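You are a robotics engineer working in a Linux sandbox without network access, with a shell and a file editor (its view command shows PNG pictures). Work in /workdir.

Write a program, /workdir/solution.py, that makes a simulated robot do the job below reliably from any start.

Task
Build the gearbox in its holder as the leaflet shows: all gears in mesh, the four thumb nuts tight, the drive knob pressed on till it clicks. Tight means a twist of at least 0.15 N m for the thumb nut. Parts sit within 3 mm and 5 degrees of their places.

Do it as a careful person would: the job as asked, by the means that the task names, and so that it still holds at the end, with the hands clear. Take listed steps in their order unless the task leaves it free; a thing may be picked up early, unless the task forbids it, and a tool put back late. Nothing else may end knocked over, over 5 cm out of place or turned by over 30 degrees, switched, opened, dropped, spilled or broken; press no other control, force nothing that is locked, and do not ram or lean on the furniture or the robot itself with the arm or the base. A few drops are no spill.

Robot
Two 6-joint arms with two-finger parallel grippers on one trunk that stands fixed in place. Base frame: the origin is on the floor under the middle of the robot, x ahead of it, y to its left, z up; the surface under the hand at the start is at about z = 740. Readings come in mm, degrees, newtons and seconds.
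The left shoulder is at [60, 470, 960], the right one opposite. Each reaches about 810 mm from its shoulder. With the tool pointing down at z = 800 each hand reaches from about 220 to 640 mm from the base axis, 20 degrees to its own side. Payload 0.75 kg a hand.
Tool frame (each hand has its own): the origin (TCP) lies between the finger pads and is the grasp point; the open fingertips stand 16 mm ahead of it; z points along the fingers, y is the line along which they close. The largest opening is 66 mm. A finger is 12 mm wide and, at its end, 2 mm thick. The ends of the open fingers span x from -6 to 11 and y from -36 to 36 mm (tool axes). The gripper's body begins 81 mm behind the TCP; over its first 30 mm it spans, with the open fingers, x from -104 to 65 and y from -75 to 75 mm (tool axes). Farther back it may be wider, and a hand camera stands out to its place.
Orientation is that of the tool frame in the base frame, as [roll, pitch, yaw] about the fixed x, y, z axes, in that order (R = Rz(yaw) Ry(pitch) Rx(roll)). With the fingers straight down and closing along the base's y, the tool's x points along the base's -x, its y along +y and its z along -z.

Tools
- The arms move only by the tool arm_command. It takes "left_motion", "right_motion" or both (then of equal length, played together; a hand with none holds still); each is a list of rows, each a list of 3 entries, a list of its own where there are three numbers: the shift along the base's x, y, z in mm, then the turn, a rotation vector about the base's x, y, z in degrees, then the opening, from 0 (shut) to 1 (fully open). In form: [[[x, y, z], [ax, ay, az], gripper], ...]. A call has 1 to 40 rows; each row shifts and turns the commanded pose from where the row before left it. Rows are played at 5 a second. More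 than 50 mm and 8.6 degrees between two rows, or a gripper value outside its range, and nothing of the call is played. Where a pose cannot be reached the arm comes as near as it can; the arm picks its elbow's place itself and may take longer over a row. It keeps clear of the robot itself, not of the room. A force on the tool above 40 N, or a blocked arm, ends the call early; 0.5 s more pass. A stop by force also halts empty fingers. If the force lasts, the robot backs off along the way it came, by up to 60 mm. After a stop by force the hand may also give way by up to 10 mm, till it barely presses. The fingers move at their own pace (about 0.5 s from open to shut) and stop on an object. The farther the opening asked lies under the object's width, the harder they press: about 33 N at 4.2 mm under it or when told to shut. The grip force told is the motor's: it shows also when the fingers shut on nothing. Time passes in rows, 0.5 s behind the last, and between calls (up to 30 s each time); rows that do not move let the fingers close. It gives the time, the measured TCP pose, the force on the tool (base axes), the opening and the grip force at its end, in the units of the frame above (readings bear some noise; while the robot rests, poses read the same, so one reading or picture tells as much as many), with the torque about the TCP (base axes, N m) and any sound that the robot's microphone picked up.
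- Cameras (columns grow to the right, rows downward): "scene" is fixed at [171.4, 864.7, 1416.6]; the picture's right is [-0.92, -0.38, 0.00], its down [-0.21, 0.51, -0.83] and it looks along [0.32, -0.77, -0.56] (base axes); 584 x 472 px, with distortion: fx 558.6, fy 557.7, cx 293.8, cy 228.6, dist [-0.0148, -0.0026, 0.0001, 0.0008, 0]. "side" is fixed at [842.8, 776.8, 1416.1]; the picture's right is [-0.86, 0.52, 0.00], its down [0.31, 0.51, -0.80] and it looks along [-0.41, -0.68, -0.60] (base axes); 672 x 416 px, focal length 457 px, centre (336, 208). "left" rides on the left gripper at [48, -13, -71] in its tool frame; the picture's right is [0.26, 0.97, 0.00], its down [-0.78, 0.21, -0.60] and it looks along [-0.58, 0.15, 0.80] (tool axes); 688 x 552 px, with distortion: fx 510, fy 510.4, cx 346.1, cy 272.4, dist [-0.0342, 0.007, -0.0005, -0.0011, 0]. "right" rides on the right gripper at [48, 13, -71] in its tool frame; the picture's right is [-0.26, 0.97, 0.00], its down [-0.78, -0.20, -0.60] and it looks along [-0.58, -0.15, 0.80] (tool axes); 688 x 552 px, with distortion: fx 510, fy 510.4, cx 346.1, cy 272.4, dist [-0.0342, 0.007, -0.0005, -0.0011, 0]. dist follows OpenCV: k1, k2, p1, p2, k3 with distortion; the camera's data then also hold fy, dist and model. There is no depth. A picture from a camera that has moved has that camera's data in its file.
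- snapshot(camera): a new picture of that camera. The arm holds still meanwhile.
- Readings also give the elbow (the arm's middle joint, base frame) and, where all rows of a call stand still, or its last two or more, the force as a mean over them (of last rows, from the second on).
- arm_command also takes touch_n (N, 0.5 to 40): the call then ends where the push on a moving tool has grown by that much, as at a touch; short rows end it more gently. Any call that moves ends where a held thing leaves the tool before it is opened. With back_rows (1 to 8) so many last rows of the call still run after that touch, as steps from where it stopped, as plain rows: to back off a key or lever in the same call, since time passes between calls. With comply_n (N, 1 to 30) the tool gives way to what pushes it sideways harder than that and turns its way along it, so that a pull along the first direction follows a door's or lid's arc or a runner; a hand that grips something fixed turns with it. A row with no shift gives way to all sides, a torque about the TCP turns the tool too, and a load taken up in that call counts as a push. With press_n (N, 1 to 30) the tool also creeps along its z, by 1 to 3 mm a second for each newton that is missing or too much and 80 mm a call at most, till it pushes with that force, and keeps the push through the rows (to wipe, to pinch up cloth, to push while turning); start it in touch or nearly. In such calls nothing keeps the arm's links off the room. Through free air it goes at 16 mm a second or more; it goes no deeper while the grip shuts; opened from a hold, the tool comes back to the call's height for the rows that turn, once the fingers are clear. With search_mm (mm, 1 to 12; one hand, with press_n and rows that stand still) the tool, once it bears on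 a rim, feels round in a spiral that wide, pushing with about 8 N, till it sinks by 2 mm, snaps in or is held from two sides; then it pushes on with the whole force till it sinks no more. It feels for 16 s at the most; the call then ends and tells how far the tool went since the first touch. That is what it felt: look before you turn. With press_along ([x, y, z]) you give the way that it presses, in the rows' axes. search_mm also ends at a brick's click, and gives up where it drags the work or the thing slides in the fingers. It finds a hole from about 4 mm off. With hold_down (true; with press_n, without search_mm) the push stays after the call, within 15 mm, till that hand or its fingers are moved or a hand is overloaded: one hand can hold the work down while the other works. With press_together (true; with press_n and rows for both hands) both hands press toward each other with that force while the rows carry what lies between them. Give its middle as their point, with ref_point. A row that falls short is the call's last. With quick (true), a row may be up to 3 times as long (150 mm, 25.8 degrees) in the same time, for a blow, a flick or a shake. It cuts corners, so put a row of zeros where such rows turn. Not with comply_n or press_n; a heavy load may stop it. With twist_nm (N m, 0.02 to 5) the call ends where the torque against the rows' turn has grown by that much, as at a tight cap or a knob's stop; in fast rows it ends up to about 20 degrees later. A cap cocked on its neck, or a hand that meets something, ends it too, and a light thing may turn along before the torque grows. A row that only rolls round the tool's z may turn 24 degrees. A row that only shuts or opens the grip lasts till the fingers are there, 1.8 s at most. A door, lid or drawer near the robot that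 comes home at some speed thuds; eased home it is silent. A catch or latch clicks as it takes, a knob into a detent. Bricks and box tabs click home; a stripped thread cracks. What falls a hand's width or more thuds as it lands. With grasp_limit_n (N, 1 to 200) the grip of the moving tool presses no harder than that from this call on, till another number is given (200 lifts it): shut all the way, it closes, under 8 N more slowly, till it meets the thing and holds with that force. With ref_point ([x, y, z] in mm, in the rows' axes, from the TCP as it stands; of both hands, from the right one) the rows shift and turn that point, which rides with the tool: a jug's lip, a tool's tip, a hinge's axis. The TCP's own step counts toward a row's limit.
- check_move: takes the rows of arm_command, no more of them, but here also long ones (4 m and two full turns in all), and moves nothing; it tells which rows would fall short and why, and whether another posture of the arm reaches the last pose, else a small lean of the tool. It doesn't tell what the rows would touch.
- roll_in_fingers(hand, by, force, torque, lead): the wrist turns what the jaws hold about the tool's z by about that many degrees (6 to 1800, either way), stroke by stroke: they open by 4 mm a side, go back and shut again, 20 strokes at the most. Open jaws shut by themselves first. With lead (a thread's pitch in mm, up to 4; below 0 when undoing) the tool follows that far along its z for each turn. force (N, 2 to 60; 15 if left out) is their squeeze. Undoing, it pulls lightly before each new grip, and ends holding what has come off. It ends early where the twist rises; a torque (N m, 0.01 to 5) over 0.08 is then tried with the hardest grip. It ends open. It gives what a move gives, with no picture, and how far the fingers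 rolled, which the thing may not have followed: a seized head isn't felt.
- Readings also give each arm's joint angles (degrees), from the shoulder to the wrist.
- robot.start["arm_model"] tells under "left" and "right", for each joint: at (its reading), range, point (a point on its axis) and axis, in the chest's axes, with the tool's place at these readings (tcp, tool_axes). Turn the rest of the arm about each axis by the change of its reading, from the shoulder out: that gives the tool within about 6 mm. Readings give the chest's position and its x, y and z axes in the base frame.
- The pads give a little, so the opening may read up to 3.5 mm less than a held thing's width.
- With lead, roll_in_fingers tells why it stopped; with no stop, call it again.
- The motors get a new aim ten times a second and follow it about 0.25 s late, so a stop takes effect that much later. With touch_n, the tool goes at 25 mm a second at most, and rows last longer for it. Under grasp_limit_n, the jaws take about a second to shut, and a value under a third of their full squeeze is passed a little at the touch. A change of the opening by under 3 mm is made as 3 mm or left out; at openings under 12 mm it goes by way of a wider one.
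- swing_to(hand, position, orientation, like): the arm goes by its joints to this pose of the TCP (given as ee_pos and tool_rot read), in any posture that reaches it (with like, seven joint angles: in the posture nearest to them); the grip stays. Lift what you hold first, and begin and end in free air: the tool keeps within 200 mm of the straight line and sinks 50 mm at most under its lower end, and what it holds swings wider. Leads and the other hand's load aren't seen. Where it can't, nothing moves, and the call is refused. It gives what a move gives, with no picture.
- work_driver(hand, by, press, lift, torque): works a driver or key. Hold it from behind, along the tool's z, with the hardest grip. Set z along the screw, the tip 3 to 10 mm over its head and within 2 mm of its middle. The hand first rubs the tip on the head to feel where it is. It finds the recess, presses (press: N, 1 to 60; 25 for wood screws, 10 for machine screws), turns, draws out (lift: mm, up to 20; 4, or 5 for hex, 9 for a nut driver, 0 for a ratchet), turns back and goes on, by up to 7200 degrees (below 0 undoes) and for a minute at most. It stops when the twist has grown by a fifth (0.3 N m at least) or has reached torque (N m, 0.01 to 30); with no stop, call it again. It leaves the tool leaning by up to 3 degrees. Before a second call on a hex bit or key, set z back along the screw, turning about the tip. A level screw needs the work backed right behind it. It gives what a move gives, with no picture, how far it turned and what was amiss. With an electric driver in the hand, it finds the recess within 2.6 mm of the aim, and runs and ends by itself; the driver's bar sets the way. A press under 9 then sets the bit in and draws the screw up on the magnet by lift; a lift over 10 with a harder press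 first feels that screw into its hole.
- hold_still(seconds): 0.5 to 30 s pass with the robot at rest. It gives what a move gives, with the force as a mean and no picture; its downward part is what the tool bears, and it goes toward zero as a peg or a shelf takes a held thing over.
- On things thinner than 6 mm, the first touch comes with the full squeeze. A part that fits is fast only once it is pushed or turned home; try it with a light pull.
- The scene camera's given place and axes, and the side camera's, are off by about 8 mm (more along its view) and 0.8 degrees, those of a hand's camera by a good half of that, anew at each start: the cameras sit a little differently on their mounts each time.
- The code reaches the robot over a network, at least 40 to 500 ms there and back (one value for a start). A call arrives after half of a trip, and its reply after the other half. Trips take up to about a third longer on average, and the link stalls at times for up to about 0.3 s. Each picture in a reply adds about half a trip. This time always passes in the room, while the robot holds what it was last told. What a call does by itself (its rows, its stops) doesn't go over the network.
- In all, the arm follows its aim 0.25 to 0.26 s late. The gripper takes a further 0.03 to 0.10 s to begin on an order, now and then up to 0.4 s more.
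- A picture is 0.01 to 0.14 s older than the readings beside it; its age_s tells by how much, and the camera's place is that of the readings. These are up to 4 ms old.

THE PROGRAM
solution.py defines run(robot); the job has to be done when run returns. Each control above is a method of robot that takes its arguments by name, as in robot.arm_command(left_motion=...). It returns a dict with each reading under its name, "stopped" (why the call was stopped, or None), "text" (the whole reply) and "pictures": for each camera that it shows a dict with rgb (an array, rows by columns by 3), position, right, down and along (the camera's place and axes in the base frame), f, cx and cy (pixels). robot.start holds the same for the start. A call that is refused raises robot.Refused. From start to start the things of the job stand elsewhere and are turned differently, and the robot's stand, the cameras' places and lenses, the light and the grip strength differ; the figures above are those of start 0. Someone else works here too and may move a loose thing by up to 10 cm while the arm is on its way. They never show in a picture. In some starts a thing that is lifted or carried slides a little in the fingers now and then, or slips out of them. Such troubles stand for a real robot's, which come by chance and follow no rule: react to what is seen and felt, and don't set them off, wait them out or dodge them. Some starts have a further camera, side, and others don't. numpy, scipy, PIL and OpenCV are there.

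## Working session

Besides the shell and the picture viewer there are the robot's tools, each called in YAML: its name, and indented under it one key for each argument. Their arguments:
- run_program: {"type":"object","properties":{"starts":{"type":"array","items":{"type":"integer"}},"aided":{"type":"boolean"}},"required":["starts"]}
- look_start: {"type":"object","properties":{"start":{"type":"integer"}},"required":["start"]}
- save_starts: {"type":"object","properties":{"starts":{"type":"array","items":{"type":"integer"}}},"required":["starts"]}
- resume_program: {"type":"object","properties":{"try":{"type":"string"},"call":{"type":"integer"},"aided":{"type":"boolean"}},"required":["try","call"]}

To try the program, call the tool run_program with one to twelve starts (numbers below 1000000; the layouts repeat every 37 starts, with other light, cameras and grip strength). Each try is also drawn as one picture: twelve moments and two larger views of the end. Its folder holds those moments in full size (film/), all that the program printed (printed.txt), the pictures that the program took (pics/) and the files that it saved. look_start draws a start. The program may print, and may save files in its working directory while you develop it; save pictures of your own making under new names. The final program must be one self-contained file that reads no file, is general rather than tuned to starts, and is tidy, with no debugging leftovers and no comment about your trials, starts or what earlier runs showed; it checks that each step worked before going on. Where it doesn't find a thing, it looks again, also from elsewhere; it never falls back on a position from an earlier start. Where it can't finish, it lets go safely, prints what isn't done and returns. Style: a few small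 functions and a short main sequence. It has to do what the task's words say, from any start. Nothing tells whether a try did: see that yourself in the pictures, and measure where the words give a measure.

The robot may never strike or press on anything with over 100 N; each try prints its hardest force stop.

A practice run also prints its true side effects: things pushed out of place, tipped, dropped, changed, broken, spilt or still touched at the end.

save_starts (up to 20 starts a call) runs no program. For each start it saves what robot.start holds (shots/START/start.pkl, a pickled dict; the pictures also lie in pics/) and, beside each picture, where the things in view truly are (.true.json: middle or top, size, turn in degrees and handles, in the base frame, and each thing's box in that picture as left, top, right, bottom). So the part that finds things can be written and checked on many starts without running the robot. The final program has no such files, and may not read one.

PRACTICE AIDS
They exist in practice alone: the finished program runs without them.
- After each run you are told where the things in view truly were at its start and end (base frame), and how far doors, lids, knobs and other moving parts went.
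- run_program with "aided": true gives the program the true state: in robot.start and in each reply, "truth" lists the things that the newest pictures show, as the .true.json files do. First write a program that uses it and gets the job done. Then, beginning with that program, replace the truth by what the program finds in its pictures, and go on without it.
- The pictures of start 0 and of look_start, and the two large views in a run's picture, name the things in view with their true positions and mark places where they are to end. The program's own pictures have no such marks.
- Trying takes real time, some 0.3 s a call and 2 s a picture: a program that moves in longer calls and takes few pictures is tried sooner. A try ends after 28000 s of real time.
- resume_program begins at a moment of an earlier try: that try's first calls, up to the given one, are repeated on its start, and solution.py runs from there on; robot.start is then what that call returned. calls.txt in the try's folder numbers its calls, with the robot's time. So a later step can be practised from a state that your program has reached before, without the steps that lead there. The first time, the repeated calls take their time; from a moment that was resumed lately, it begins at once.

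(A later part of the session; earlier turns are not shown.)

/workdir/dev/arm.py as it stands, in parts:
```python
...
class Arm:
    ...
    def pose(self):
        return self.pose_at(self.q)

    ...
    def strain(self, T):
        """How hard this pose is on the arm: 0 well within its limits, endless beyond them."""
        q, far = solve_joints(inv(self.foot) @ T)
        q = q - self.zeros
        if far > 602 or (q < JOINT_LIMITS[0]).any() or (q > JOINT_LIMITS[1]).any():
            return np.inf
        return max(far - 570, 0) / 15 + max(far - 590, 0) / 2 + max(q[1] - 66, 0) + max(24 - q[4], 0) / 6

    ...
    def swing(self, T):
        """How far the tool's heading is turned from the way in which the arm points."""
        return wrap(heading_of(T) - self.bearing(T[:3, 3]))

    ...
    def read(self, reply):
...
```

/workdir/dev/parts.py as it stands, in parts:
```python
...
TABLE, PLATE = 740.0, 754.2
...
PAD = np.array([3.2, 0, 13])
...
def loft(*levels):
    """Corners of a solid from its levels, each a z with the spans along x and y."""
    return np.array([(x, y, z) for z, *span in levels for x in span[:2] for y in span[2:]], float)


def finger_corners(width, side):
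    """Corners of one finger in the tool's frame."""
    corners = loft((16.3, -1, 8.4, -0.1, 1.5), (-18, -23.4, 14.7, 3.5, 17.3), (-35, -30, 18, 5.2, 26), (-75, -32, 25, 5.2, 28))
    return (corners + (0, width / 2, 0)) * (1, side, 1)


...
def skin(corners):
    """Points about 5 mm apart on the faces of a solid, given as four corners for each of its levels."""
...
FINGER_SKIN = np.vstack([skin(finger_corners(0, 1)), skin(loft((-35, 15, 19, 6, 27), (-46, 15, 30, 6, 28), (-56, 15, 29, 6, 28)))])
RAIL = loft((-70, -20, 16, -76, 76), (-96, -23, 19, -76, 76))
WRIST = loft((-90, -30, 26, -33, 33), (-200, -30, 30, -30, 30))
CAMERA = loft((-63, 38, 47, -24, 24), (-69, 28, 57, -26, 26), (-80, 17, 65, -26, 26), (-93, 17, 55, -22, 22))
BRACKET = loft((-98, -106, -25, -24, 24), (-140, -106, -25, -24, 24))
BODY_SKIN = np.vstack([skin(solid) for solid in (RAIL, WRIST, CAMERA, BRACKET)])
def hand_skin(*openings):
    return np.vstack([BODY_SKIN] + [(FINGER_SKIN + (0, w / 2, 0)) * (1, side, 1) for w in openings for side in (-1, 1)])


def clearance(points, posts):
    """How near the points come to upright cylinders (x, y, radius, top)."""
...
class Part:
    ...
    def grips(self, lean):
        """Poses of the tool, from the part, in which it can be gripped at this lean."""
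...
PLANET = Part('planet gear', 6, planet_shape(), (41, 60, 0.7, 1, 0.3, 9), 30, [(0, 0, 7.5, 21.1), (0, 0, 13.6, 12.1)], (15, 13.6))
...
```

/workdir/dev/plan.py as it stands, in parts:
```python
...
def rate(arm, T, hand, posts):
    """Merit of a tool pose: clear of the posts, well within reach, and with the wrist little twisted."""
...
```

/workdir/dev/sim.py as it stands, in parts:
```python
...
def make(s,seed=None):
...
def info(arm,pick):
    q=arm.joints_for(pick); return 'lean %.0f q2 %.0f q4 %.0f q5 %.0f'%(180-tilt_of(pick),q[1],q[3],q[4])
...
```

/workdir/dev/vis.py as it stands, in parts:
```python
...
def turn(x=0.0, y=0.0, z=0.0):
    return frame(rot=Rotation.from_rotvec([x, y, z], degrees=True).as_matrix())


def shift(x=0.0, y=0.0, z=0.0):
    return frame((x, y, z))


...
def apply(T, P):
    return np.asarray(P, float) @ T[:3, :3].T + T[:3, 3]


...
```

```bash
cd /workdir/dev; cat > r1.py <<'E'
import sys; sys.argv=sys.argv[:1]
src=open('sim.py').read().split("if __name__")[0]; exec(src)
def parts_of(T,w0,w1,posts):
    out={}
    for n,P in (('fing',skin(finger_corners(0,1))),('knuck',skin(loft((-35, 15, 19, 6, 27), (-46, 15, 30, 6, 28), (-56, 15, 29, 6, 28))))):
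        out[n]=clearance(apply(T,np.vstack([(P+(0,w/2,0))*(1,s,1) for w in (w0,w1) for s in (-1,1)])),posts)
    for n,S in (('rail',RAIL),('wrist',WRIST),('cam',CAMERA),('brk',BRACKET)): out[n]=clearance(apply(T,skin(S)),posts)
    return {k:round(v,1) for k,v in out.items() if v<10}
if __name__=='__main__':
 for hx,hy in ((530,0),(530,50),(530,100)):
  c=make(6); c.holder=shift(hx,hy,PLATE); c.things=[]; c.stand=None
  for ang in range(0,360,30):
    seat=c.holder@turn(z=ang)@shift(24,0,17.5+1.5)
    posts=c.posts(None,seat); hand=hand_skin(15,22); best=[]
    for arm in c.arms:
      for lean in range(0,56,5):
        g=PLANET.grips(lean)[0]
        for a in range(0,360,5):
            T=seat@turn(z=a)@g; m=rate(arm,T,hand,posts)-lean/12-max(lean-35,0)/3
            if m>-np.inf: best.append((m,arm,T))
    best.sort(key=lambda b:-b[0])
    if best:
        m,arm,T=best[0]; print(hx,hy,ang,'%.1f'%m,arm.name,info(arm,T),'sw %.0f'%arm.swing(T),'strain %.1f'%arm.strain(T),parts_of(T,15,22,posts))
    else: print(hx,hy,ang,'none')
E
time python3 r1.py
```

```text
530 0 0 -17.8 left lean 45 q2 54 q4 41 q5 25 sw 19 strain 0.0 {'fing': np.float64(2.3), 'knuck': np.float64(3.8), 'rail': np.float64(4.0), 'cam': np.float64(3.8)}
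530 0 30 -13.2 left lean 45 q2 53 q4 47 q5 28 sw 23 strain 0.0 {'fing': np.float64(4.2), 'knuck': np.float64(7.8), 'rail': np.float64(4.0)}
530 0 60 -6.2 left lean 35 q2 55 q4 29 q5 41 sw 28 strain 0.0 {'fing': np.float64(7.9), 'knuck': np.float64(8.7)}
530 0 90 -5.6 left lean 30 q2 53 q4 20 q5 43 sw 24 strain 0.0 {'fing': np.float64(8.3), 'knuck': np.float64(9.1)}
530 0 120 -5.3 left lean 25 q2 53 q4 10 q5 46 sw 14 strain 0.0 {'fing': np.float64(7.6)}
530 0 150 -5.3 left lean 25 q2 53 q4 -10 q5 46 sw -15 strain 0.0 {'fing': np.float64(7.6)}
530 0 180 -5.6 right lean 30 q2 53 q4 20 q5 43 sw 24 strain 0.0 {'fing': np.float64(8.3), 'knuck': np.float64(9.1)}
530 0 210 -5.3 right lean 25 q2 53 q4 10 q5 46 sw 15 strain 0.0 {'fing': np.float64(7.6)}
530 0 240 -5.3 right lean 25 q2 53 q4 -10 q5 46 sw -15 strain 0.0 {'fing': np.float64(7.6)}
530 0 270 -5.6 right lean 30 q2 53 q4 -20 q5 43 sw -24 strain 0.0 {'fing': np.float64(8.3), 'knuck': np.float64(9.1)}
530 0 300 -6.2 right lean 35 q2 55 q4 -29 q5 41 sw -28 strain 0.0 {'fing': np.float64(7.9), 'knuck': np.float64(8.7)}
530 0 330 -13.2 right lean 45 q2 53 q4 -47 q5 28 sw -23 strain 0.0 {'fing': np.float64(4.2), 'knuck': np.float64(7.8), 'rail': np.float64(4.0)}
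530 50 0 -14.4 left lean 30 q2 54 q4 21 q5 44 sw 26 strain 0.0 {'fing': np.float64(2.1), 'knuck': np.float64(6.7), 'cam': np.float64(2.3)}
530 50 30 -13.6 left lean 45 q2 47 q4 57 q5 21 sw 20 strain 0.5 {'fing': np.float64(4.2), 'knuck': np.float64(7.8), 'rail': np.float64(4.0)}
530 50 60 -5.7 left lean 30 q2 49 q4 23 q5 39 sw 25 strain 0.0 {'fing': np.float64(7.9), 'knuck': np.float64(8.7)}
530 50 90 -4.7 left lean 20 q2 51 q4 10 q5 50 sw 20 strain 0.0 {'fing': np.float64(8.3), 'knuck': np.float64(9.1)}
530 50 120 -4.1 left lean 15 q2 52 q4 4 q5 56 sw 11 strain 0.0 {'fing': np.float64(8.6), 'knuck': np.float64(9.6)}
530 50 150 -4.2 left lean 15 q2 52 q4 -6 q5 57 sw -18 strain 0.0 {'fing': np.float64(8.6), 'knuck': np.float64(9.6)}
530 50 180 -4.8 left lean 20 q2 51 q4 -13 q5 52 sw -27 strain 0.0 {'fing': np.float64(8.3), 'knuck': np.float64(9.1)}
530 50 210 -5.8 left lean 30 q2 50 q4 -26 q5 42 sw -31 strain 0.0 {'fing': np.float64(7.9), 'knuck': np.float64(8.7)}
530 50 240 -6.6 right lean 35 q2 57 q4 -20 q5 38 sw -18 strain 0.0 {'fing': np.float64(7.1)}
530 50 270 -7.3 right lean 35 q2 61 q4 -25 q5 46 sw -27 strain 0.6 {'fing': np.float64(7.9), 'knuck': np.float64(9.1)}
530 50 300 -8.7 left lean 25 q2 56 q4 -5 q5 47 sw -8 strain 0.0 {'fing': np.float64(5.6), 'cam': np.float64(4.0)}
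530 50 330 -8.6 left lean 25 q2 56 q4 1 q5 47 sw 1 strain 0.0 {'fing': np.float64(5.6), 'cam': np.float64(4.0)}
530 100 0 -9.2 left lean 35 q2 62 q4 -36 q5 72 sw -69 strain 0.9 {'fing': np.float64(7.5), 'knuck': np.float64(8.7)}
530 100 30 -10.5 left lean 20 q2 60 q4 20 q5 72 sw 66 strain 0.9 {'fing': np.float64(6.6), 'knuck': np.float64(6.3), 'cam': np.float64(9.7)}
530 100 60 -5.6 left lean 30 q2 43 q4 24 q5 32 sw 21 strain 0.0 {'fing': np.float64(7.9), 'knuck': np.float64(8.7)}
530 100 90 -4.2 left lean 15 q2 47 q4 7 q5 53 sw 21 strain 0.0 {'fing': np.float64(8.6), 'knuck': np.float64(8.7)}
530 100 120 -4.0 left lean 15 q2 45 q4 3 q5 49 sw 7 strain 0.0 {'fing': np.float64(8.6), 'knuck': np.float64(9.6)}
530 100 150 -4.2 left lean 15 q2 46 q4 -8 q5 51 sw -21 strain 0.0 {'fing': np.float64(8.6), 'knuck': np.float64(9.6)}
530 100 180 -4.4 left lean 15 q2 48 q4 -11 q5 55 sw -35 strain 0.0 {'fing': np.float64(8.6), 'knuck': np.float64(8.7)}
530 100 210 -5.9 left lean 30 q2 44 q4 -31 q5 40 sw -35 strain 0.0 {'fing': np.float64(7.9), 'knuck': np.float64(8.7)}
530 100 240 -7.9 left lean 25 q2 59 q4 26 q5 72 sw 71 strain 0.6 {'fing': np.float64(7.6)}
530 100 270 -6.4 left lean 30 q2 55 q4 31 q5 59 sw 55 strain 0.0 {'fing': np.float64(7.9), 'knuck': np.float64(8.7)}
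530 100 300 -5.1 left lean 20 q2 52 q4 -8 q5 51 sw -16 strain 0.0 {'fing': np.float64(7.1), 'knuck': np.float64(9.3), 'cam': np.float64(9.7)}
530 100 330 -5.1 left lean 20 q2 52 q4 1 q5 49 sw 3 strain 0.0 {'fing': np.float64(7.1), 'knuck': np.float64(9.3), 'cam': np.float64(9.7)}
real	0m15.556s
user	0m15.634s
sys	0m0.068s
```

```bash
cd /workdir; for d in runs/021_*; do echo "### $d $(sed -n '/^[0-9]* \[/p' $d/printed.txt | head -1)"; grep -E '^  grip' $d/printed.txt | awk '{printf "%s:%s/%s ", substr($2,1,1),$4,$6} END {print ""}'; done; ls /workdir/pics | head -50; ls runs/022_start0 runs/022_start0/pics | head -40
```

```text
### runs/021_start1 22 [473.33  44.42 754.2    0.     0.   179.35] 8.15643645877321
l:-5.4/0 l:-7.9/0 l:-11.5/25 l:-9.2/8 r:-10.8/25 l:-5.0/0 l:-6.1/8 r:-11.7/35 r:-12.3/35 r:-11.0/25 r:-11.0/25 
### runs/021_start14 22 [528.67  97.02 754.2    0.     0.   179.73] 2.5718013963259745
l:-6.3/0 l:-8.1/0 l:-11.3/25 l:-9.2/8 l:-11.9/25 l:-4.8/8 l:-6.9/8 l:-9.2/8 r:-3.5/0 l:-10.9/15 r:-3.5/0 l:-10.2/20 l:-10.2/20 l:-5.3/15 l:-5.3/15 l:-5.3/15 r:-5.1/20 
### runs/021_start2 22 [ 476.79  151.83  754.2    -0.     -0.   -179.99] 9.796698793654054
l:-4.3/0 l:-6.4/0 l:-8.9/0 l:-9.8/15 r:-3.4/0 l:-10.6/15 l:-3.8/0 l:-6.5/8 r:-3.4/0 l:-9.8/15 r:-4.7/15 l:-9.8/15 l:-9.8/30 l:-10.2/15 l:-4.7/8 l:-4.0/0 l:-6.6/25 l:-8.9/35 l:-5.1/0 l:-5.3/0 l:-7.5/20 l:-8.8/30 
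### runs/021_start27 22 [435.45  99.01 754.2    0.     0.   179.55] 4.417220307797128
l:-4.8/0 l:-6.6/0 l:-10.8/25 r:-11.8/35 r:-3.5/0 l:-8.8/0 l:-3.8/0 l:-6.8/0 r:-12.5/35 r:-11.7/35 r:-11.2/30 l:-6.4/20 r:-7.8/35 r:-8.9/35 l:-5.6/0 r:-9.6/20 l:-5.2/0 r:-11.5/35 l:-7.4/15 r:-11.5/35 l:-7.8/15 l:-7.4/15 l:-7.4/15 l:-7.4/15 
### runs/021_start3 22 [487.24  39.76 754.2    0.     0.   179.05] 6.254708487536589
l:-7.2/8 l:-8.7/8 l:-9.3/8 r:-11.0/25 r:-3.4/0 l:-12.1/30 l:-12.1/30 l:-5.2/15 l:-10.9/25 r:-11.8/35 r:-10.7/25 r:-12.6/35 l:-5.3/15 l:-5.3/15 r:-7.1/30 r:-8.3/30 l:-8.4/20 r:-5.1/20 l:-8.4/25 
### runs/021_start5 21 [480.43  46.52 754.2    0.     0.   179.78] 4.459773382264262
l:-5.6/0 l:-7.9/0 l:-11.7/30 l:-9.3/8 r:-11.2/30 l:-4.8/8 l:-4.9/8 l:-7.6/8 l:-11.5/35 r:-10.9/25 r:-11.0/25 r:-12.1/35 r:-12.1/35 r:-12.2/35 l:-5.3/15 l:-5.3/15 l:-5.3/15 r:-7.4/30 r:-9.4/30 l:-8.0/20 l:-8.0/20 l:-10.6/30 
### runs/021_start6 22 [527.95  -3.82 754.2    0.     0.   179.53] 3.8634384083334483
l:-8.9/25 l:-3.4/0 r:-11.0/35 r:-16.0/40 l:-10.7/25 r:-10.8/25 r:-7.4/20 r:-6.9/30 l:-8.5/30 r:-11.8/35 r:-11.2/25 r:-10.8/25 l:-6.7/30 r:-7.0/30 r:-7.9/30 r:-8.8/20 r:-8.8/20 l:-10.6/35 r:-10.2/35 r:-10.2/35 l:-8.9/25 
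### runs/021_start7 22 [ 431.46  102.66  754.2    -0.     -0.   -179.82] 5.005588680967613

a.png
b.png
knob.png
m1.png
m2.png
m3.png
m4.png
m5.png
m6.png
m7.png
m8.png
runs/022_start0:
calls.txt
film
film.png
log.pkl
pics
printed.txt
solution.py

runs/022_start0/pics:
000_left.json
000_left.png
000_right.json
000_right.png
000_scene.json
000_scene.png
000_side.json
000_side.png
007_left.json
007_left.png
008_scene.json
008_scene.png
009_side.json
009_side.png
012_left.json
012_left.png
013_scene.json
013_scene.png
014_side.json
014_side.png
017_left.json
017_left.png
018_scene.json
018_scene.png
019_side.json
019_side.png
022_left.json
022_left.png
023_scene.json
023_scene.png
```

```bash
cd /workdir/dev; cat > r2.py <<'E'
import sys; A=sys.argv[1:]; sys.argv=sys.argv[:1]
exec(open('r1.py').read().split("if __name__=='__main__':\n for")[0])
CAM={ 'right':loft((-63, 38, 47, 4, 24), (-69, 28, 57, 2, 26), (-80, 17, 65, 2, 26), (-93, 17, 55, -2, 22))}
CAM['left']=CAM['right']*(1,-1,1)
BS={k:np.vstack([skin(s) for s in (RAIL,WRIST,v,BRACKET)]) for k,v in CAM.items()}
for s,xy in eval(A[0]):
    c=make(s); th=min(c.things,key=lambda t:np.linalg.norm(t.pose[:2,3]-xy)); p=th.part; posts=c.posts(th,th.pose)
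    print('layout',s,c.holder[:2,3],p.name,th.pose[:2,3],[(t.part.name[:3],t.pose[:2,3].round()) for t in c.things if t is not th and np.linalg.norm(t.pose[:2,3]-xy)<130])
    for mode,more,tilts in (('sym',14,(0,)),('asym',14,(0,)),('asym',9,(0,)),('asym',9,(-10,10)),('asym',9,(-20,20))):
        best=[]
        for arm in c.arms:
            F=[(FINGER_SKIN + (0, w / 2, 0)) * (1, side, 1) for w in (p.width,p.width+more) for side in (-1, 1)]
            hand=np.vstack([BODY_SKIN if mode=='sym' else BS[arm.name]]+F)
            for lean in range(20,71,5):
                g=p.grips(lean)[0]; pad=apply(g,PAD)
                for tilt in tilts:
                    gg=shift(*pad)@shift(z=abs(tilt)/10)@turn(x=tilt)@shift(*-pad)@g
                    for a in range(0,360,5):
                        T=shift(*th.pose[:3,3])@turn(z=a)@gg; m=rate(arm,T,hand,posts)
                        if m>-np.inf: best.append((m,arm,T,lean,tilt,a,clearance(apply(T,hand),posts)))
        best.sort(key=lambda b:-b[0])
        for m,arm,T,lean,tilt,a,cl in best[:2]: print('  ',mode,more,'%.1f'%m,arm.name,'lean',lean,'tilt',tilt,'head',a,info(arm,T),'strain %.1f room %.1f'%(arm.strain(T),cl))
        if not best: print('  ',mode,more,tilts,'none')
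E
(python3 r2.py "[(16,(642,86)),(28,(580,41))]" > o1.txt &  python3 r2.py "[(31,(654,50)),(3,(583,30))]" > o2.txt; wait; cat o1.txt o2.txt)
```

```text
layout 16 [530. 100.] thumb nut [642.  86.] []
   sym 14 (0,) none
   asym 14 (0,) none
   asym 9 (0,) none
   asym 9 -13.8 left lean 40 tilt -10 head 310 lean 41 q2 67 q4 -36 q5 40 strain 2.2 room 2.1
   asym 9 -14.5 left lean 30 tilt -10 head 345 lean 31 q2 68 q4 1 q5 42 strain 3.2 room 2.7
   asym 9 -10.2 left lean 25 tilt -20 head 355 lean 32 q2 68 q4 -7 q5 43 strain 3.5 room 5.6
   asym 9 -13.5 left lean 25 tilt -20 head 350 lean 32 q2 69 q4 -11 q5 45 strain 5.6 room 3.7
layout 28 [480.  50.] thumb nut [580.  41.] [('thu', array([566., 131.]))]
   sym 14 (0,) none
   asym 14 (0,) none
   asym 9 (0,) none
   asym 9 -8.7 left lean 30 tilt -10 head 305 lean 31 q2 67 q4 -25 q5 50 strain 1.9 room 4.9
   asym 9 -9.8 left lean 50 tilt 10 head 265 lean 51 q2 69 q4 -58 q5 52 strain 3.7 room 4.7
   asym 9 -7.8 left lean 30 tilt -20 head 315 lean 36 q2 66 q4 -32 q5 48 strain 1.1 room 3.7
   asym 9 -7.9 left lean 30 tilt -20 head 310 lean 36 q2 69 q4 -33 q5 54 strain 4.6 room 8.4
layout 31 [530. 100.] planet gear [654.  50.] []
   sym 14 (0,) none
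   asym 14 (0,) none
   asym 9 (0,) none
   asym 9 (-10, 10) none
   asym 9 -8.5 left lean 40 tilt -20 head 335 lean 44 q2 69 q4 -21 q5 30 strain 4.2 room 5.8
layout 3 [480.  50.] thumb nut [583.  30.] [('thu', array([634.,  37.]))]
   sym 14 -9.9 right lean 55 tilt 0 head 65 lean 55 q2 68 q4 66 q5 25 strain 2.5 room 3.3
   sym 14 -12.2 right lean 55 tilt 0 head 60 lean 55 q2 67 q4 68 q5 19 strain 1.6 room 2.3
   asym 14 -9.9 right lean 55 tilt 0 head 65 lean 55 q2 68 q4 66 q5 25 strain 2.5 room 3.3
   asym 14 -12.2 right lean 55 tilt 0 head 60 lean 55 q2 67 q4 68 q5 19 strain 1.6 room 2.3
   asym 9 -8.7 right lean 55 tilt 0 head 65 lean 55 q2 68 q4 66 q5 25 strain 2.5 room 3.9
   asym 9 -9.0 right lean 55 tilt 0 head 60 lean 55 q2 67 q4 68 q5 19 strain 1.6 room 3.3
   asym 9 -8.3 right lean 55 tilt 10 head 60 lean 56 q2 69 q4 67 q5 27 strain 3.3 room 4.9
   asym 9 -10.2 left lean 35 tilt -10 head 300 lean 36 q2 68 q4 -31 q5 48 strain 3.0 room 3.4
   asym 9 -7.7 left lean 25 tilt -20 head 345 lean 32 q2 64 q4 -11 q5 39 strain 0.5 room 3.7
   asym 9 -8.6 left lean 20 tilt -20 head 355 lean 28 q2 67 q4 -6 q5 46 strain 1.7 room 7.4
```

```bash
cd /workdir; for d in runs/021_start{14,3,5,6,27}; do echo "### $d"; grep -B7 -A3 -E 'not in the fingers|left the tool|heard: thud' $d/printed.txt | grep -v '   move\|   line' | cut -c1-170; done
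```

```text
### runs/021_start14
  [pic 84 call 402 t 765]
  see planet gear [ 0.28  0.04  0.28 -0.02  0.03 -0.76] share 0.87 seen 1.00
  grip left merit -10.2 lean 20 swing -1 [322.53  15.18 740.28]
  at pick [-0.72  0.02 -0.41  0.02 -0.13  0.15] F 2.9
planet gear: it is not in the fingers
== setback 1: call 406 t 773 cpu 59 real 1306
  [pic 85 call 408 t 776]
--
  [pic 108 call 574 t 1067]
  see cover [ 0.95  0.61 -0.15  0.07 -0.02 -0.05] share 0.93 seen 1.00
  grip right merit -5.1 lean 20 swing -3 [ 560.97 -121.59  739.22]
  at pick [ 0.19  0.06  0.38 -0.1  -0.04 -0.25] F 2.4
  !! 579 ['stopped in row 6 (right hand): the held thing left the tool; the commanded pose is now the measured one'] ['pictures']
cover: the right arm stopped in row 6 (right hand): the held thing left the tool; the commanded pose is now the measured one
== setback 4: call 579 t 1078 cpu 71 real 2052
Not done: it is not in the fingers.
  [pic 109 call 585 t 1088]
### runs/021_start3
  see planet gear [ 0.57  0.36 -0.19 -0.01  0.03 -0.19] share 0.82 seen 1.00
  grip left merit -12.1 lean 30 swing 6 [322.82   1.22 739.81]
  at pick [ 0.41  1.11 -0.01  0.17  0.17 -0.77] F 2.2
planet gear: it is not in the fingers
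== setback 1: call 256 t 438 cpu 55 real 809
  [pic 62 call 258 t 440]
### runs/021_start5
  [pic 133 call 506 t 952]
  see planet gear [-0.13 -0.49  0.1   0.01 -0.03 -0.05] share 0.82 seen 1.00
  grip right merit -10.9 lean 25 swing -24 [ 309.67 -218.76  739.98]
  at pick [-0.2  -0.48  0.4   0.16 -0.23  0.46] F 0.7
planet gear: it is not in the fingers
== setback 2: call 510 t 962 cpu 56 real 1601
  [pic 134 call 512 t 964]
--
   sink 3.7 [-0.48 -1.26  2.84  0.    0.57 -0.04] F 6.1  
   sink 3.0 [-1.13 -1.92  2.6  -0.    0.53 -0.42] F 6.5  {'shake': 1}
  stuck at 2.5
thumb nut: it does not go in
== setback 7: call 1112 t 2146 cpu 90 real 4691
Not done: dev budget.
  !! 1114 ['heard: thud'] ['heard', 'pictures']
  [pic 206 call 1115 t 2150]
### runs/021_start6
  [pic 103 call 535 t 895]
  see thumb nut [-0.31 -0.19  0.15 -0.01  0.02 -0.02] share 0.89 seen 1.00
  grip right merit -8.8 lean 20 swing -2 [ 456.4  -117.77  740.23]
  at pick [ 0.9  -0.55  0.29 -0.06  0.14 -0.12] F 2.5
thumb nut: it is not in the fingers
== setback 2: call 539 t 903 cpu 63 real 1684
  [pic 104 call 541 t 905]
### runs/021_start27
   sink 5.7 [ 1.43  1.31  4.24  0.52 -1.03  0.04] F 2.8  
   sink 4.5 [ 1.26  1.24  2.14  0.52 -0.92  0.02] F 2.7  
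   sink 2.9 [ 2.13  1.83  2.34  0.56 -0.95  0.11] F 4.1  
   sink 3.0 [ 2.03  4.3   1.47  0.81 -0.93  0.1 ] F 3.2  {'shake': 1}
   sink 2.5 [ 1.11  5.34 -0.71  1.03 -0.68  0.19] F 2.0  
  turned 60 [-2.97 -2.96  1.43 -0.23 -0.34 -0.06] z 93.5 w 20.8 33.3 [-2.3, -9.2, 0.3] [ 0.18 -0.1   0.07] tz -0.03 t 1157.1
  !! 630 ['heard: thud'] ['heard', 'pictures']
  [pic 116 call 633 t 1163]
  see thumb nut [ 1.74 -4.96  0.98  0.11 -0.12 -0.62] share 0.28 seen 1.00
--
  at pick [-0.33 -0.29  0.19  0.1  -0.07  0.15] F 2.2
  [pic 183 call 802 t 1435]
  in hand [-1.29  0.41  0.39  0.13 20.35 -0.15] share 0.55 15 width 20.8
   sink 6.0 [ 37.36  14.12 210.99   1.32  -5.66  19.06] F 0.7 g 
   sink 3.0 [ 30.84   8.96 373.72  -1.14   2.34  19.24] F -2.8 g {'shake': 1}
  !! 807 ['heard: thud'] ['heard', 'pictures']
  [pic 184 call 812 t 1461]
```

```bash
cd /workdir; sed -n '/== thumb nut 2/,/== down 2/p' runs/021_start6/printed.txt | cut -c1-200 | grep -v '   move\|\[pic' | head -70; for s in 2 3 5 6 27; do grep -h 'strokes' runs/021_start$s/printed.txt | tr '\n' '|'; echo; done
```

```text
== thumb nut 2: call 673 t 1163 cpu 73 real 2400
  strokes left merit -6.6 40 60
  see thumb nut [-1.94  0.11 -0.02 -0.09  0.81  0.15] share 0.73 seen 1.00
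  nut at 82.18 [ 0.45  0.27  1.21 -0.12  0.21  0.13]
  turned 60 [ 0.05 -0.14 -0.51 -0.38  0.09 -0.13] z 92.1 w 21.1 12.3 [-11.2, 5.7, 3.1] [-0.03 -0.22  0.09] tz -0.09 t 1173.3
  turned 60 [ 0.26  0.23 -0.49 -0.38 -0.03  0.18] z 94.5 w 21.1 12.5 [-8.3, 3.7, 1.0] [-0.02 -0.22  0.09] tz -0.09 t 1181.4
  turned 60 [ 0.05 -0.41 -0.51 -0.26  0.04 -0.02] z 95.0 w 21.1 12.9 [-9.0, 3.1, 0.8] [-0.04 -0.29  0.13] tz -0.10 t 1189.4
  turned 60 [-0.08 -0.11  0.26 -0.51  0.   -0.02] z 94.6 w 21.1 12.7 [-9.2, 6.0, 2.0] [-0.01 -0.2   0.11] tz -0.05 t 1197.0
  turned 60 [-0.07 -0.57 -0.21 -0.26 -0.09  0.05] z 93.3 w 20.9 12.9 [-8.0, 3.7, 1.3] [-0.03 -0.2   0.1 ] tz -0.06 t 1204.7
  turned 60 [ 0.24 -0.17 -0.95 -0.32 -0.37  0.08] z 93.0 w 20.9 12.6 [-8.3, 4.0, 0.2] [-0.07 -0.26  0.1 ] tz -0.11 t 1212.5
  turned 60 [-0.76  0.03  0.11 -0.03 -0.05  0.19] z 93.7 w 20.9 12.5 [-1.9, 0.2, 3.3] [ 0.15  0.08 -0.04] tz 0.00 t 1220.5
  turned 60 [ 0.28 -0.01 -0.58 -0.43 -0.18  0.03] z 92.2 w 20.9 13.0 [-9.1, 4.5, 0.0] [-0.03 -0.24  0.09] tz -0.11 t 1228.3
  turned 60 [ 0.37  0.32 -0.82 -0.29 -0.27  0.14] z 92.6 w 20.9 12.8 [-8.5, 5.0, 0.3] [ 0.   -0.28  0.12] tz -0.11 t 1236.5
  see thumb nut [-2.41  0.7  -0.12  0.12  0.55 -1.14] share 0.80 seen 1.00
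  nut at 80.57 [-0.59  0.   -1.07 -0.06 -0.34 -0.07]
  turned 60 [-0.09 -0.38 -0.23 -0.36  0.1   0.18] z 93.2 w 20.9 12.8 [-9.9, 5.4, 1.2] [-0.03 -0.22  0.09] tz -0.09 t 1244.9
  turned 60 [-0.16  0.2  -0.12 -0.48 -0.08 -0.03] z 93.1 w 20.9 12.6 [-9.2, 5.0, 2.0] [-0.01 -0.21  0.08] tz -0.10 t 1253.0
  turned 60 [ 0.08 -0.09 -0.31 -0.52  0.06  0.07] z 92.4 w 20.9 12.3 [-9.2, 4.7, 1.4] [-0.03 -0.27  0.08] tz -0.14 t 1260.8
  turned 60 [-0.25 -0.15  0.08 -0.29 -0.18  0.2 ] z 93.5 w 20.9 12.7 [-10.6, 5.4, 1.1] [ 0.   -0.23  0.08] tz -0.11 t 1268.5
  turned 60 [-0.17 -0.74 -0.28 -0.39 -0.04  0.2 ] z 89.5 w 20.9 13.3 [-9.2, 5.2, 1.4] [ 0.02 -0.27  0.13] tz -0.10 t 1276.3
  turned 60 [ 0.11 -0.18 -0.49 -0.16 -0.11  0.43] z 90.0 w 20.9 12.7 [-10.0, 5.4, 2.1] [-0.04 -0.27  0.1 ] tz -0.12 t 1284.7
  turned 60 [ 0.11 -0.08 -0.63 -0.35  0.06 -0.01] z 92.0 w 20.9 12.7 [-8.5, 4.1, 0.4] [-0.08 -0.19  0.07] tz -0.08 t 1292.9
  turned 60 [-0.   -0.3  -0.01 -0.35  0.07  0.2 ] z 91.3 w 20.9 12.3 [-10.4, 5.5, 1.8] [ 0.04 -0.25  0.06] tz -0.16 t 1300.9
  turned 60 [-0.18 -0.13 -0.51 -0.45 -0.    0.09] z 90.8 w 20.9 12.8 [-8.2, 4.1, 0.6] [-0.04 -0.21  0.12] tz -0.05 t 1309.1
  see thumb nut [-2.41  0.76 -0.01  0.01  0.73 -0.78] share 0.78 seen 1.00
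  nut at 79.06 [-0.73  0.38 -1.39  0.07 -0.42  0.11]
  turned 60 [ 0.22 -0.5  -0.38 -0.32 -0.11  0.  ] z 93.1 w 20.9 12.8 [-9.3, 4.5, 2.1] [-0.01 -0.26  0.06] tz -0.16 t 1317.7
  turned 60 [ 0.04 -0.3  -0.38 -0.44 -0.14  0.27] z 91.6 w 20.9 12.7 [-8.7, 3.9, 0.3] [-0.07 -0.29  0.09] tz -0.14 t 1325.5
  turned 60 [-0.05 -0.2  -0.18 -0.37 -0.19  0.09] z 90.2 w 20.9 13.3 [-8.6, 4.8, 1.6] [-0.04 -0.17  0.11] tz -0.02 t 1333.8
  turned 60 [-0.04 -0.18 -0.48 -0.01 -0.1   0.19] z 90.4 w 20.9 13.8 [-11.7, 6.5, 1.7] [-0.06 -0.28  0.08] tz -0.14 t 1341.8
  turned 60 [ 0.09 -0.33 -0.3  -0.44 -0.06 -0.03] z 89.8 w 20.9 12.8 [-8.2, 4.7, 1.4] [ 0.03 -0.23  0.08] tz -0.12 t 1350.0
  turned 60 [ 0.12 -0.22 -0.55 -0.45 -0.09 -0.05] z 89.7 w 20.9 13.0 [-8.8, 4.1, 1.3] [-0.01 -0.21  0.07] tz -0.10 t 1357.6
  turned 60 [-0.56 -0.84  0.13 -0.26  0.07  0.03] z 90.7 w 20.9 12.0 [-9.8, 5.3, 0.8] [ 0.02 -0.23  0.11] tz -0.08 t 1365.3
  turned 60 [-0.06 -0.51 -0.37 -0.48 -0.12  0.17] z 88.9 w 20.9 12.8 [-8.4, 5.4, 2.6] [-0.04 -0.3   0.15] tz -0.09 t 1373.1
  turned 44 [ 0.23 -0.15  0.01 -0.31 -0.03  0.14] z 89.7 w 20.9 12.6 [-7.7, 3.6, 1.2] [-0.02 -0.28  0.06] tz -0.15 t 1380.5
  see thumb nut [-2.56  0.96 -0.05  0.15  0.76  0.07] share 0.80 seen 1.00
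  nut at 77.55 [-0.13  0.16 -0.78 -0.21 -0.34 -0.03]
== down 2: call 789 t 1387 cpu 75 real 3358
  strokes left merit -3.9 0 220|  strokes left merit -3.8 0 220|  strokes left merit -5.2 8 140|  strokes left merit -3.9 0 220|  strokes left merit -3.9 0 220|
  strokes left merit -4.9 30 120|  strokes left merit -5.0 30 120|
  strokes left merit -4.8 25 120|  strokes left merit -4.9 25 120|
  strokes right merit -5.2 30 100|  strokes left merit -6.6 40 60|  strokes right merit -7.0 35 60|  strokes left merit -5.4 30 100|  strokes left merit -5.4 30 100|
  strokes left merit -3.7 0 220|  strokes left merit -3.7 0 220|
```

```bash
cd /workdir; sed -n '/== down 2/,/== thumb nut 3/p' runs/021_start6/printed.txt | cut -c1-200 | grep -v '   move\|\[pic' | head -120
```

```text
== down 2: call 789 t 1387 cpu 75 real 3358
  see thumb nut [-0.56 -0.42  0.19 -0.02  0.02 -0.04] share 0.92 seen 1.00
  grip right merit -10.2 lean 35 swing -13 [326.17  37.98 740.37]
   line [-0.33 -0.71] [ 0.01  0.05 -0.09] h 8.5 F 3.9
  at pick [-0.28  1.25  0.46 -0.1  -0.15  0.04] F 2.8
  in hand [0.16 0.76 0.79 0.22 0.86 1.95] share 0.78 7 width 20.5
  in hand [-0.2   0.04 -0.04  0.39  0.13 -1.85] share 0.78 7 width 20.5
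  casing [ 0.31 -0.38  0.12  0.01 -0.01 -0.26] share 0.76 239
  core [-0.62  0.18  0.19 -0.01 -0.03  0.  ] [  -0.02    0.22   47.59   -0.04    0.01 -173.44] share 0.97 34
   line [0.06 0.04] [-0.1  -0.14  0.43] h 7.2 F 2.7
   sink 6.2 [ 0.96 -0.47  4.88  0.09 -0.38 -0.35] F 3.2  
   sink 4.5 [ 0.73 -0.44  2.    0.01 -0.26 -0.32] F 3.0  
   sink 2.8 [ 0.86 -0.35  1.99  0.06 -0.27 -0.32] F 3.7  
   sink 3.0 [ 2.59  0.87  2.39  0.28 -0.57 -0.54] F 5.8  {'shake': 1}
  stuck at 2.5
  in hand [-0.09 -0.06  0.02  0.06  0.03 -2.8 ] share 0.83 7 width 20.5
  casing [ 0.49 -0.27  0.41  0.02  0.   -0.3 ] share 0.78 242
  core [-0.    0.03  0.19 -0.    0.    0.  ] [  -0.01    0.18   47.59    0.      0.   -173.44] share 0.94 34
   line [-0.36 -1.18] [-0.05 -0.13 -0.11] h 7.4 F -0.2
   line [ 1.3  -0.12] [ 0.12 -0.51 -0.31] h 6.9 F -1.7
   line [-1.2   0.83] [-0.15  0.06  0.02] h 7.7 F -1.5
   line [ 0.75 -0.68] [-0.15 -0.56 -0.17] h 7.6 F -0.9
   line [-0.47 -0.65] [-0.34 -0.47 -0.02] h 9.1 F -1.3
   sink 8.1 [0.64 1.09 2.58 0.52 0.12 0.15] F 2.5  
   sink 3.4 [0.99 1.07 1.97 0.48 0.03 0.19] F 4.0  
   sink 3.0 [ 1.6   2.16  1.81  0.69 -0.06  0.35] F 5.2  {'shake': 1}
  stuck at 2.2
  in hand [ 0.05 -0.08 -0.04 -0.43  0.16 -1.21] share 0.85 0 width 20.5
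  casing [ 0.33 -0.23  0.11  0.02  0.01 -0.26] share 0.75 255
  core [-0.02  0.04  0.18 -0.    0.    0.  ] [   0.01    0.14   47.58    0.      0.   -173.44] share 0.88 34
   line [ 0.96 -0.59] [-0.14  0.16  0.1 ] h 2.4 F 2.1
   line [-0.62 -0.4 ] [-0.32  0.81 -0.11] h 9.6 F -3.3
   line [ 0.86 -0.61] [-0.36  0.29 -0.18] h 9.5 F 0.0
   line [-0.73 -0.44] [-0.67  0.48  0.12] h 10.6 F -0.4
   line [ 0.97 -0.52] [-0.56  0.06 -0.12] h 9.9 F -0.3
   line [-0.95 -0.24] [-0.89  0.34  0.24] h 11.3 F -1.1
   line [ 0.12 -0.87] [-0.88  0.07 -0.04] h 11.2 F -0.4
   sink 10.2 [-0.17  0.8   2.21  0.76 -0.55  0.16] F 1.7  
   sink 3.0 [ 0.22  0.93  2.21  0.83 -0.64  0.15] F 4.2  
   sink 3.0 [ 1.57  1.98  2.24  1.13 -0.79  0.04] F 3.2  {'shake': 1}
  stuck at 2.4
  in hand [-0.22  0.06  0.1  -0.01  1.18  0.46] share 0.79 7 width 20.5
  casing [ 0.48 -0.53  0.25 -0.01  0.01 -0.21] share 0.74 244
  core [ 0.04  0.04  0.15 -0.    0.01  0.  ] [  -0.03    0.1    47.55    0.01    0.   -173.43] share 0.91 34
   line [-0.83 -0.37] [-0.05  0.05  0.01] h 5.7 F -2.4
   line [0.77 0.27] [ 0.1  -0.34 -0.1 ] h 5.2 F -1.0
   line [-0.72 -0.6 ] [ 0.03  0.11 -0.15] h 5.9 F -1.9
   line [ 0.27 -0.04] [ 0.06 -0.31  0.05] h 6.2 F -2.4
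   sink 5.2 [0.02 0.21 2.04 0.28 0.24 0.05] F 3.2  
   sink 2.8 [0.24 0.29 2.06 0.41 0.2  0.1 ] F 3.7  
   sink 3.0 [ 2.68  0.74  2.14  0.54  0.16 -0.25] F 5.5  {'shake': 1}
  stuck at 2.4
  in hand [ 0.16 -0.   -0.08  0.25 -0.02 -1.53] share 0.79 7 width 20.5
  casing [ 0.37 -0.28  0.34 -0.01  0.01 -0.23] share 0.72 251
  core [ 0.01  0.03  0.14 -0.    0.    0.  ] [  -0.04    0.06   47.54    0.      0.   -173.43] share 0.88 34
   line [-0.29  0.3 ] [-0.23  0.25 -0.09] h 3.3 F 2.4
   sink 2.3 [ 0.85 -0.47  1.92  0.19 -0.48  0.03] F 3.3  
   sink 2.7 [ 1.12 -0.32  1.92  0.26 -0.51  0.06] F 4.5  
   sink 3.0 [ 2.99  0.5   1.85  0.64 -0.76 -0.19] F 8.2  {'shake': 1}
  stuck at 2.2
thumb nut: it does not go in
== setback 3: call 845 t 1477 cpu 78 real 3634
   sink 6.0 [ 0.2  -0.12  2.57  0.1  -0.07  0.02] F 4.0 g 
   sink 3.1 [ 0.5  -0.87 -0.35 -0.22 -0.24  0.07] F 5.5 g 
  see thumb nut [ 0.38  0.89  0.33 -0.03  0.03  0.1 ] share 0.90 seen 1.00
  grip right merit -10.2 lean 35 swing 2 [321.82 150.3  740.33]
   line [-0.58 -0.5 ] [-0.02 -0.17 -0.24] h 7.0 F 3.3
  at pick [-1.37 -0.31  0.   -0.11 -0.13 -0.07] F 2.0
  in hand [-0.61  0.67 -0.43  0.1   0.88  0.74] share 0.80 7 width 20.9
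  in hand [-0.3   0.02  0.1   0.28  0.1  -0.7 ] share 0.83 7 width 20.9
  casing [ 0.44 -0.4   0.35 -0.01 -0.02 -0.27] share 0.75 244
  core [-0.02  0.03  0.13 -0.    0.    0.  ] [  -0.02    0.03   47.53    0.      0.   -173.43] share 0.94 34
   line [-0.52 -0.  ] [-0.12  0.25  0.05] h 6.4 F 2.6
   line [-0.3  -0.64] [ 0.09 -0.11 -0.17] h 10.8 F -1.6
   line [-0.98  1.26] [ 0.26 -0.09 -0.22] h 13.7 F -1.5
   line [ 1.04 -0.81] [ 0.52 -0.8  -0.28] h 5.3 F 0.1
   line [-1.53 -0.28] [ 0.18 -0.33  0.03] h 6.5 F -1.9
   line [0.06 0.11] [ 0.34 -0.71 -0.18] h 6.6 F -0.3
   sink 5.6 [ 0.13 -0.39  1.89 -0.15  0.67  0.23] F 0.7  
   sink 2.7 [ 0.23 -0.42  1.58 -0.15  0.69  0.24] F 3.7  
   sink 3.0 [-0.1  -0.8  -0.51 -0.39  0.9   0.41] F 4.7  {'shake': 1}
  turned 70 [ 0.03  1.48 -0.42 -0.32  0.09 -0.34] z 93.6 w 20.5 32.6 [-9.7, -11.7, 2.1] [ 0.24 -0.03  0.1 ] tz -0.07 t 1522.7
  see thumb nut [-0.49 -0.92  0.48 -0.35  0.1  -0.04] share 0.86 seen 1.00
  casing [-0.26 -0.42  0.87  0.12 -0.05  0.18] share 0.79 729
  core [ 0.29 -0.39  0.   -0.   -0.    0.01] [  -0.35    0.39   47.4    -0.01    0.   -173.42] share 0.95 38
== thumb nut 3: call 876 t 1529 cpu 80 real 3747
```

```bash
cd /workdir; grep -h -i 'heard' runs/*/printed.txt | sed -E 's/[0-9]+//g' | sort | uniq -c | cut -c1-200; grep -l -i 'snap\|click' runs/*/printed.txt; f=$(grep -l -i 'snap\|click' runs/*/printed.txt | tail -1); grep -B25 -A12 -i 'snap\|click' $f | cut -c1-190 | tail -50; cat dev/exp16.py | tail -32
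```

```text
      1   !!  ['heard: snap'] ['heard', 'pictures']
      3   !!  ['heard: thud'] ['heard', 'pictures']
runs/020_start12/printed.txt
  in hand [ 0.93  0.21  0.78 -0.15 -0.18 -0.48] share 0.93 0 width 46.6
   move [ 0.06 -0.35  1.04  0.28 -0.48 -0.37] [ 1.  1. -1. -1.  1.  1.] [-2.6  -1.15 -0.41] F 0.4
  [pic 28 call 714 t 1146]
  in hand [-0.05  0.04  0.03  0.06 -0.07 -0.04] share 0.96 0 width 46.6
  casing [ 0.77 -0.05  0.94 -0.05 -0.12  1.44] share 0.46
  core [-1.52 -1.8  -0.02  0.01 -0.01  0.05] [-2.58 -0.85 47.63  0.01 -0.01 -4.78] share 0.92
   move [ 0.05 -0.09  0.08 -0.59  0.58  0.41] [-0. -0.  1.  1. -1. -1.] [-1.89 -0.59  0.34] F -2.5
   line [-1.71  0.13] [-0.54  0.16  0.09] h 8.3 F -2.5
   line [0.42 1.56] [-0.04 -0.41  0.03] h 7.1 F -0.6
   line [-0.06 -1.56] [-0.13 -0.29 -0.05] h 8.3 F -2.0
   line [-0.58  0.93] [-0.06 -0.39  0.23] h 11.1 F -1.5
   line [ 1.09 -1.34] [ 0.41 -0.99  0.05] h 11.9 F -0.7
   line [-0.56  1.2 ] [ 0.31 -0.35  0.23] h 8.5 F 0.6
   line [ 0.6  -1.96] [ 0.55 -0.75 -0.12] h 7.8 F -2.8
   line [-0.83  1.18] [ 0.37 -0.67  0.28] h 11.8 F -0.1
   sink 10.8 [ 1.09  0.37 15.16  0.11  0.7  -0.18] F 2.3  
   sink 4.5 [ 0.93  0.88 13.87  0.27  0.74 -0.12] F 2.4  
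   sink 4.5 [ 0.74  1.07 11.09  0.34  0.68 -0.06] F 2.8  
   sink 2.5 [ 0.32  0.97  7.24  0.19  0.92 -0.06] F 1.8  
   sink 6.0 [ 1.79  1.74  2.99  0.35 -0.23 -0.05] F 6.8 g 
   sink 3.0 [ 2.27  1.72  2.76  0.71 -0.42 -0.44] F 7.2 g 
   sink 3.0 [ 1.68  1.27  3.11  0.48 -0.18 -0.3 ] F 7.0 g {'shake': 1}
  press 6 [-0.06  0.8  91.1   0.2  -0.11 10.57] [-11.2, -11.5, 6.1] 46.6
  press 12 [-0.48  0.33 90.84 -0.22 -0.05 10.8 ] [-4.7, -5.2, 8.0] 46.6
  press 18 [-0.87 -0.45 90.37 -0.87  0.01 10.93] [-8.1, -8.5, 13.6] 46.6
  !! 733 ['heard: snap'] ['heard', 'pictures']
  press 24 [-1.83 -1.73 89.04 -1.86  0.02 11.27] [-7.2, -5.9, 17.6] 46.6
  press 29 [-2.12 -3.23 88.56 -2.96 -0.41 11.67] [-3.7, -3.7, 23.3] 46.6
  ease [-2.06 -2.31 89.   -2.8  -0.49 11.82] -1.2
  [pic 29 call 736 t 1172]
  in hand [ 0.37  0.14  1.42  1.52 -3.37  0.45] share 0.81 7 width 46.6
   move [-0.15 -0.14  0.42  0.18 -0.17 -0.17] [ 1. -1.  1. -1.  1.  1.] [-1.18  1.2  -0.54] F -1.2
  [pic 30 call 740 t 1177]
  see drive knob [  6.35   3.35   0.88   0.73  -0.62 -16.85] share 0.15 seen 1.00
  see drive knob [-0.88 -0.81  4.82 -0.05  0.22  1.33] share 0.97 seen 1.00
== setback 4: call 740 t 1177 cpu 13 real 1038
  grip left merit -5.3 lean 15 swing 2 [527.03 100.57 846.02]
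   move [-0.37  0.02 -0.17  0.07 -0.08 -0.34] [-1. -1.  1.  1.  1. -1.] [1.05 1.53 0.77] F 1.3
        say('  before', twist(inv(lift() @ poses[0]) @ arm.pose))
        arm.grip(0, grasp_limit_n=force + 8 * tight)
        tight += turn_nut(arm, axis, 10 * len(poses) - 10, 1) > 0.15
        arm.grip(36)
        aims = arm.aims_along([lift() @ T for T in poses[::-1][1:]])[0]
        arm.play(aims + aims[-1:])
    arm.move(shift(z=30) @ arm.pose, speed=10, settle=False)

def press_knob(load):
    arm = load.arm
    for push in (6, 12, 18, 24, 29):
        arm.sink(2, push=push); say('  press', push, twist(inv(load.cell.holder) @ load.pose), arm.reply[arm.name + '_contact_force'], arm.width)
    arm.play(2 * [arm.at_ease()]); say('  ease', twist(inv(load.cell.holder) @ load.pose), arm.push)
    load.look()
    load.let_go()

def run(robot):
    robot = Counted(robot); c = restore(robot, '017_start12', 'cover 1'); H = c.holder
    global TRIES; TRIES = 3
    try:
        c.register(c.watch(c.arms[c.busy == 'right'], apply(H, (0, 0, 90))))
        try: install(c, steps(c)[-1])
        except Unfinished as e: say(e)
        for k, rounds in ((1, 14), (3, 9)):
            try:
                S = H @ shift(*STUDS[k], 82)
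                n = install(c, Step(NUT, lambda: [S], [2.3], 1.2, -1, start_thread))
                tighten(c, n, S, rounds, 15); mark(c, 'tight %d' % k)
            except (Unfinished, Setback) as e: say(e)
        c.register(c.watch(c.arms[0], apply(H, (0, 0, 90))))
        install(c, Step(KNOB, lambda: [shift(*c.core.pose[:2, 3], PLATE + 87)], [12.7], 10.5, 0, press_knob))
    finally: dump(c)
```

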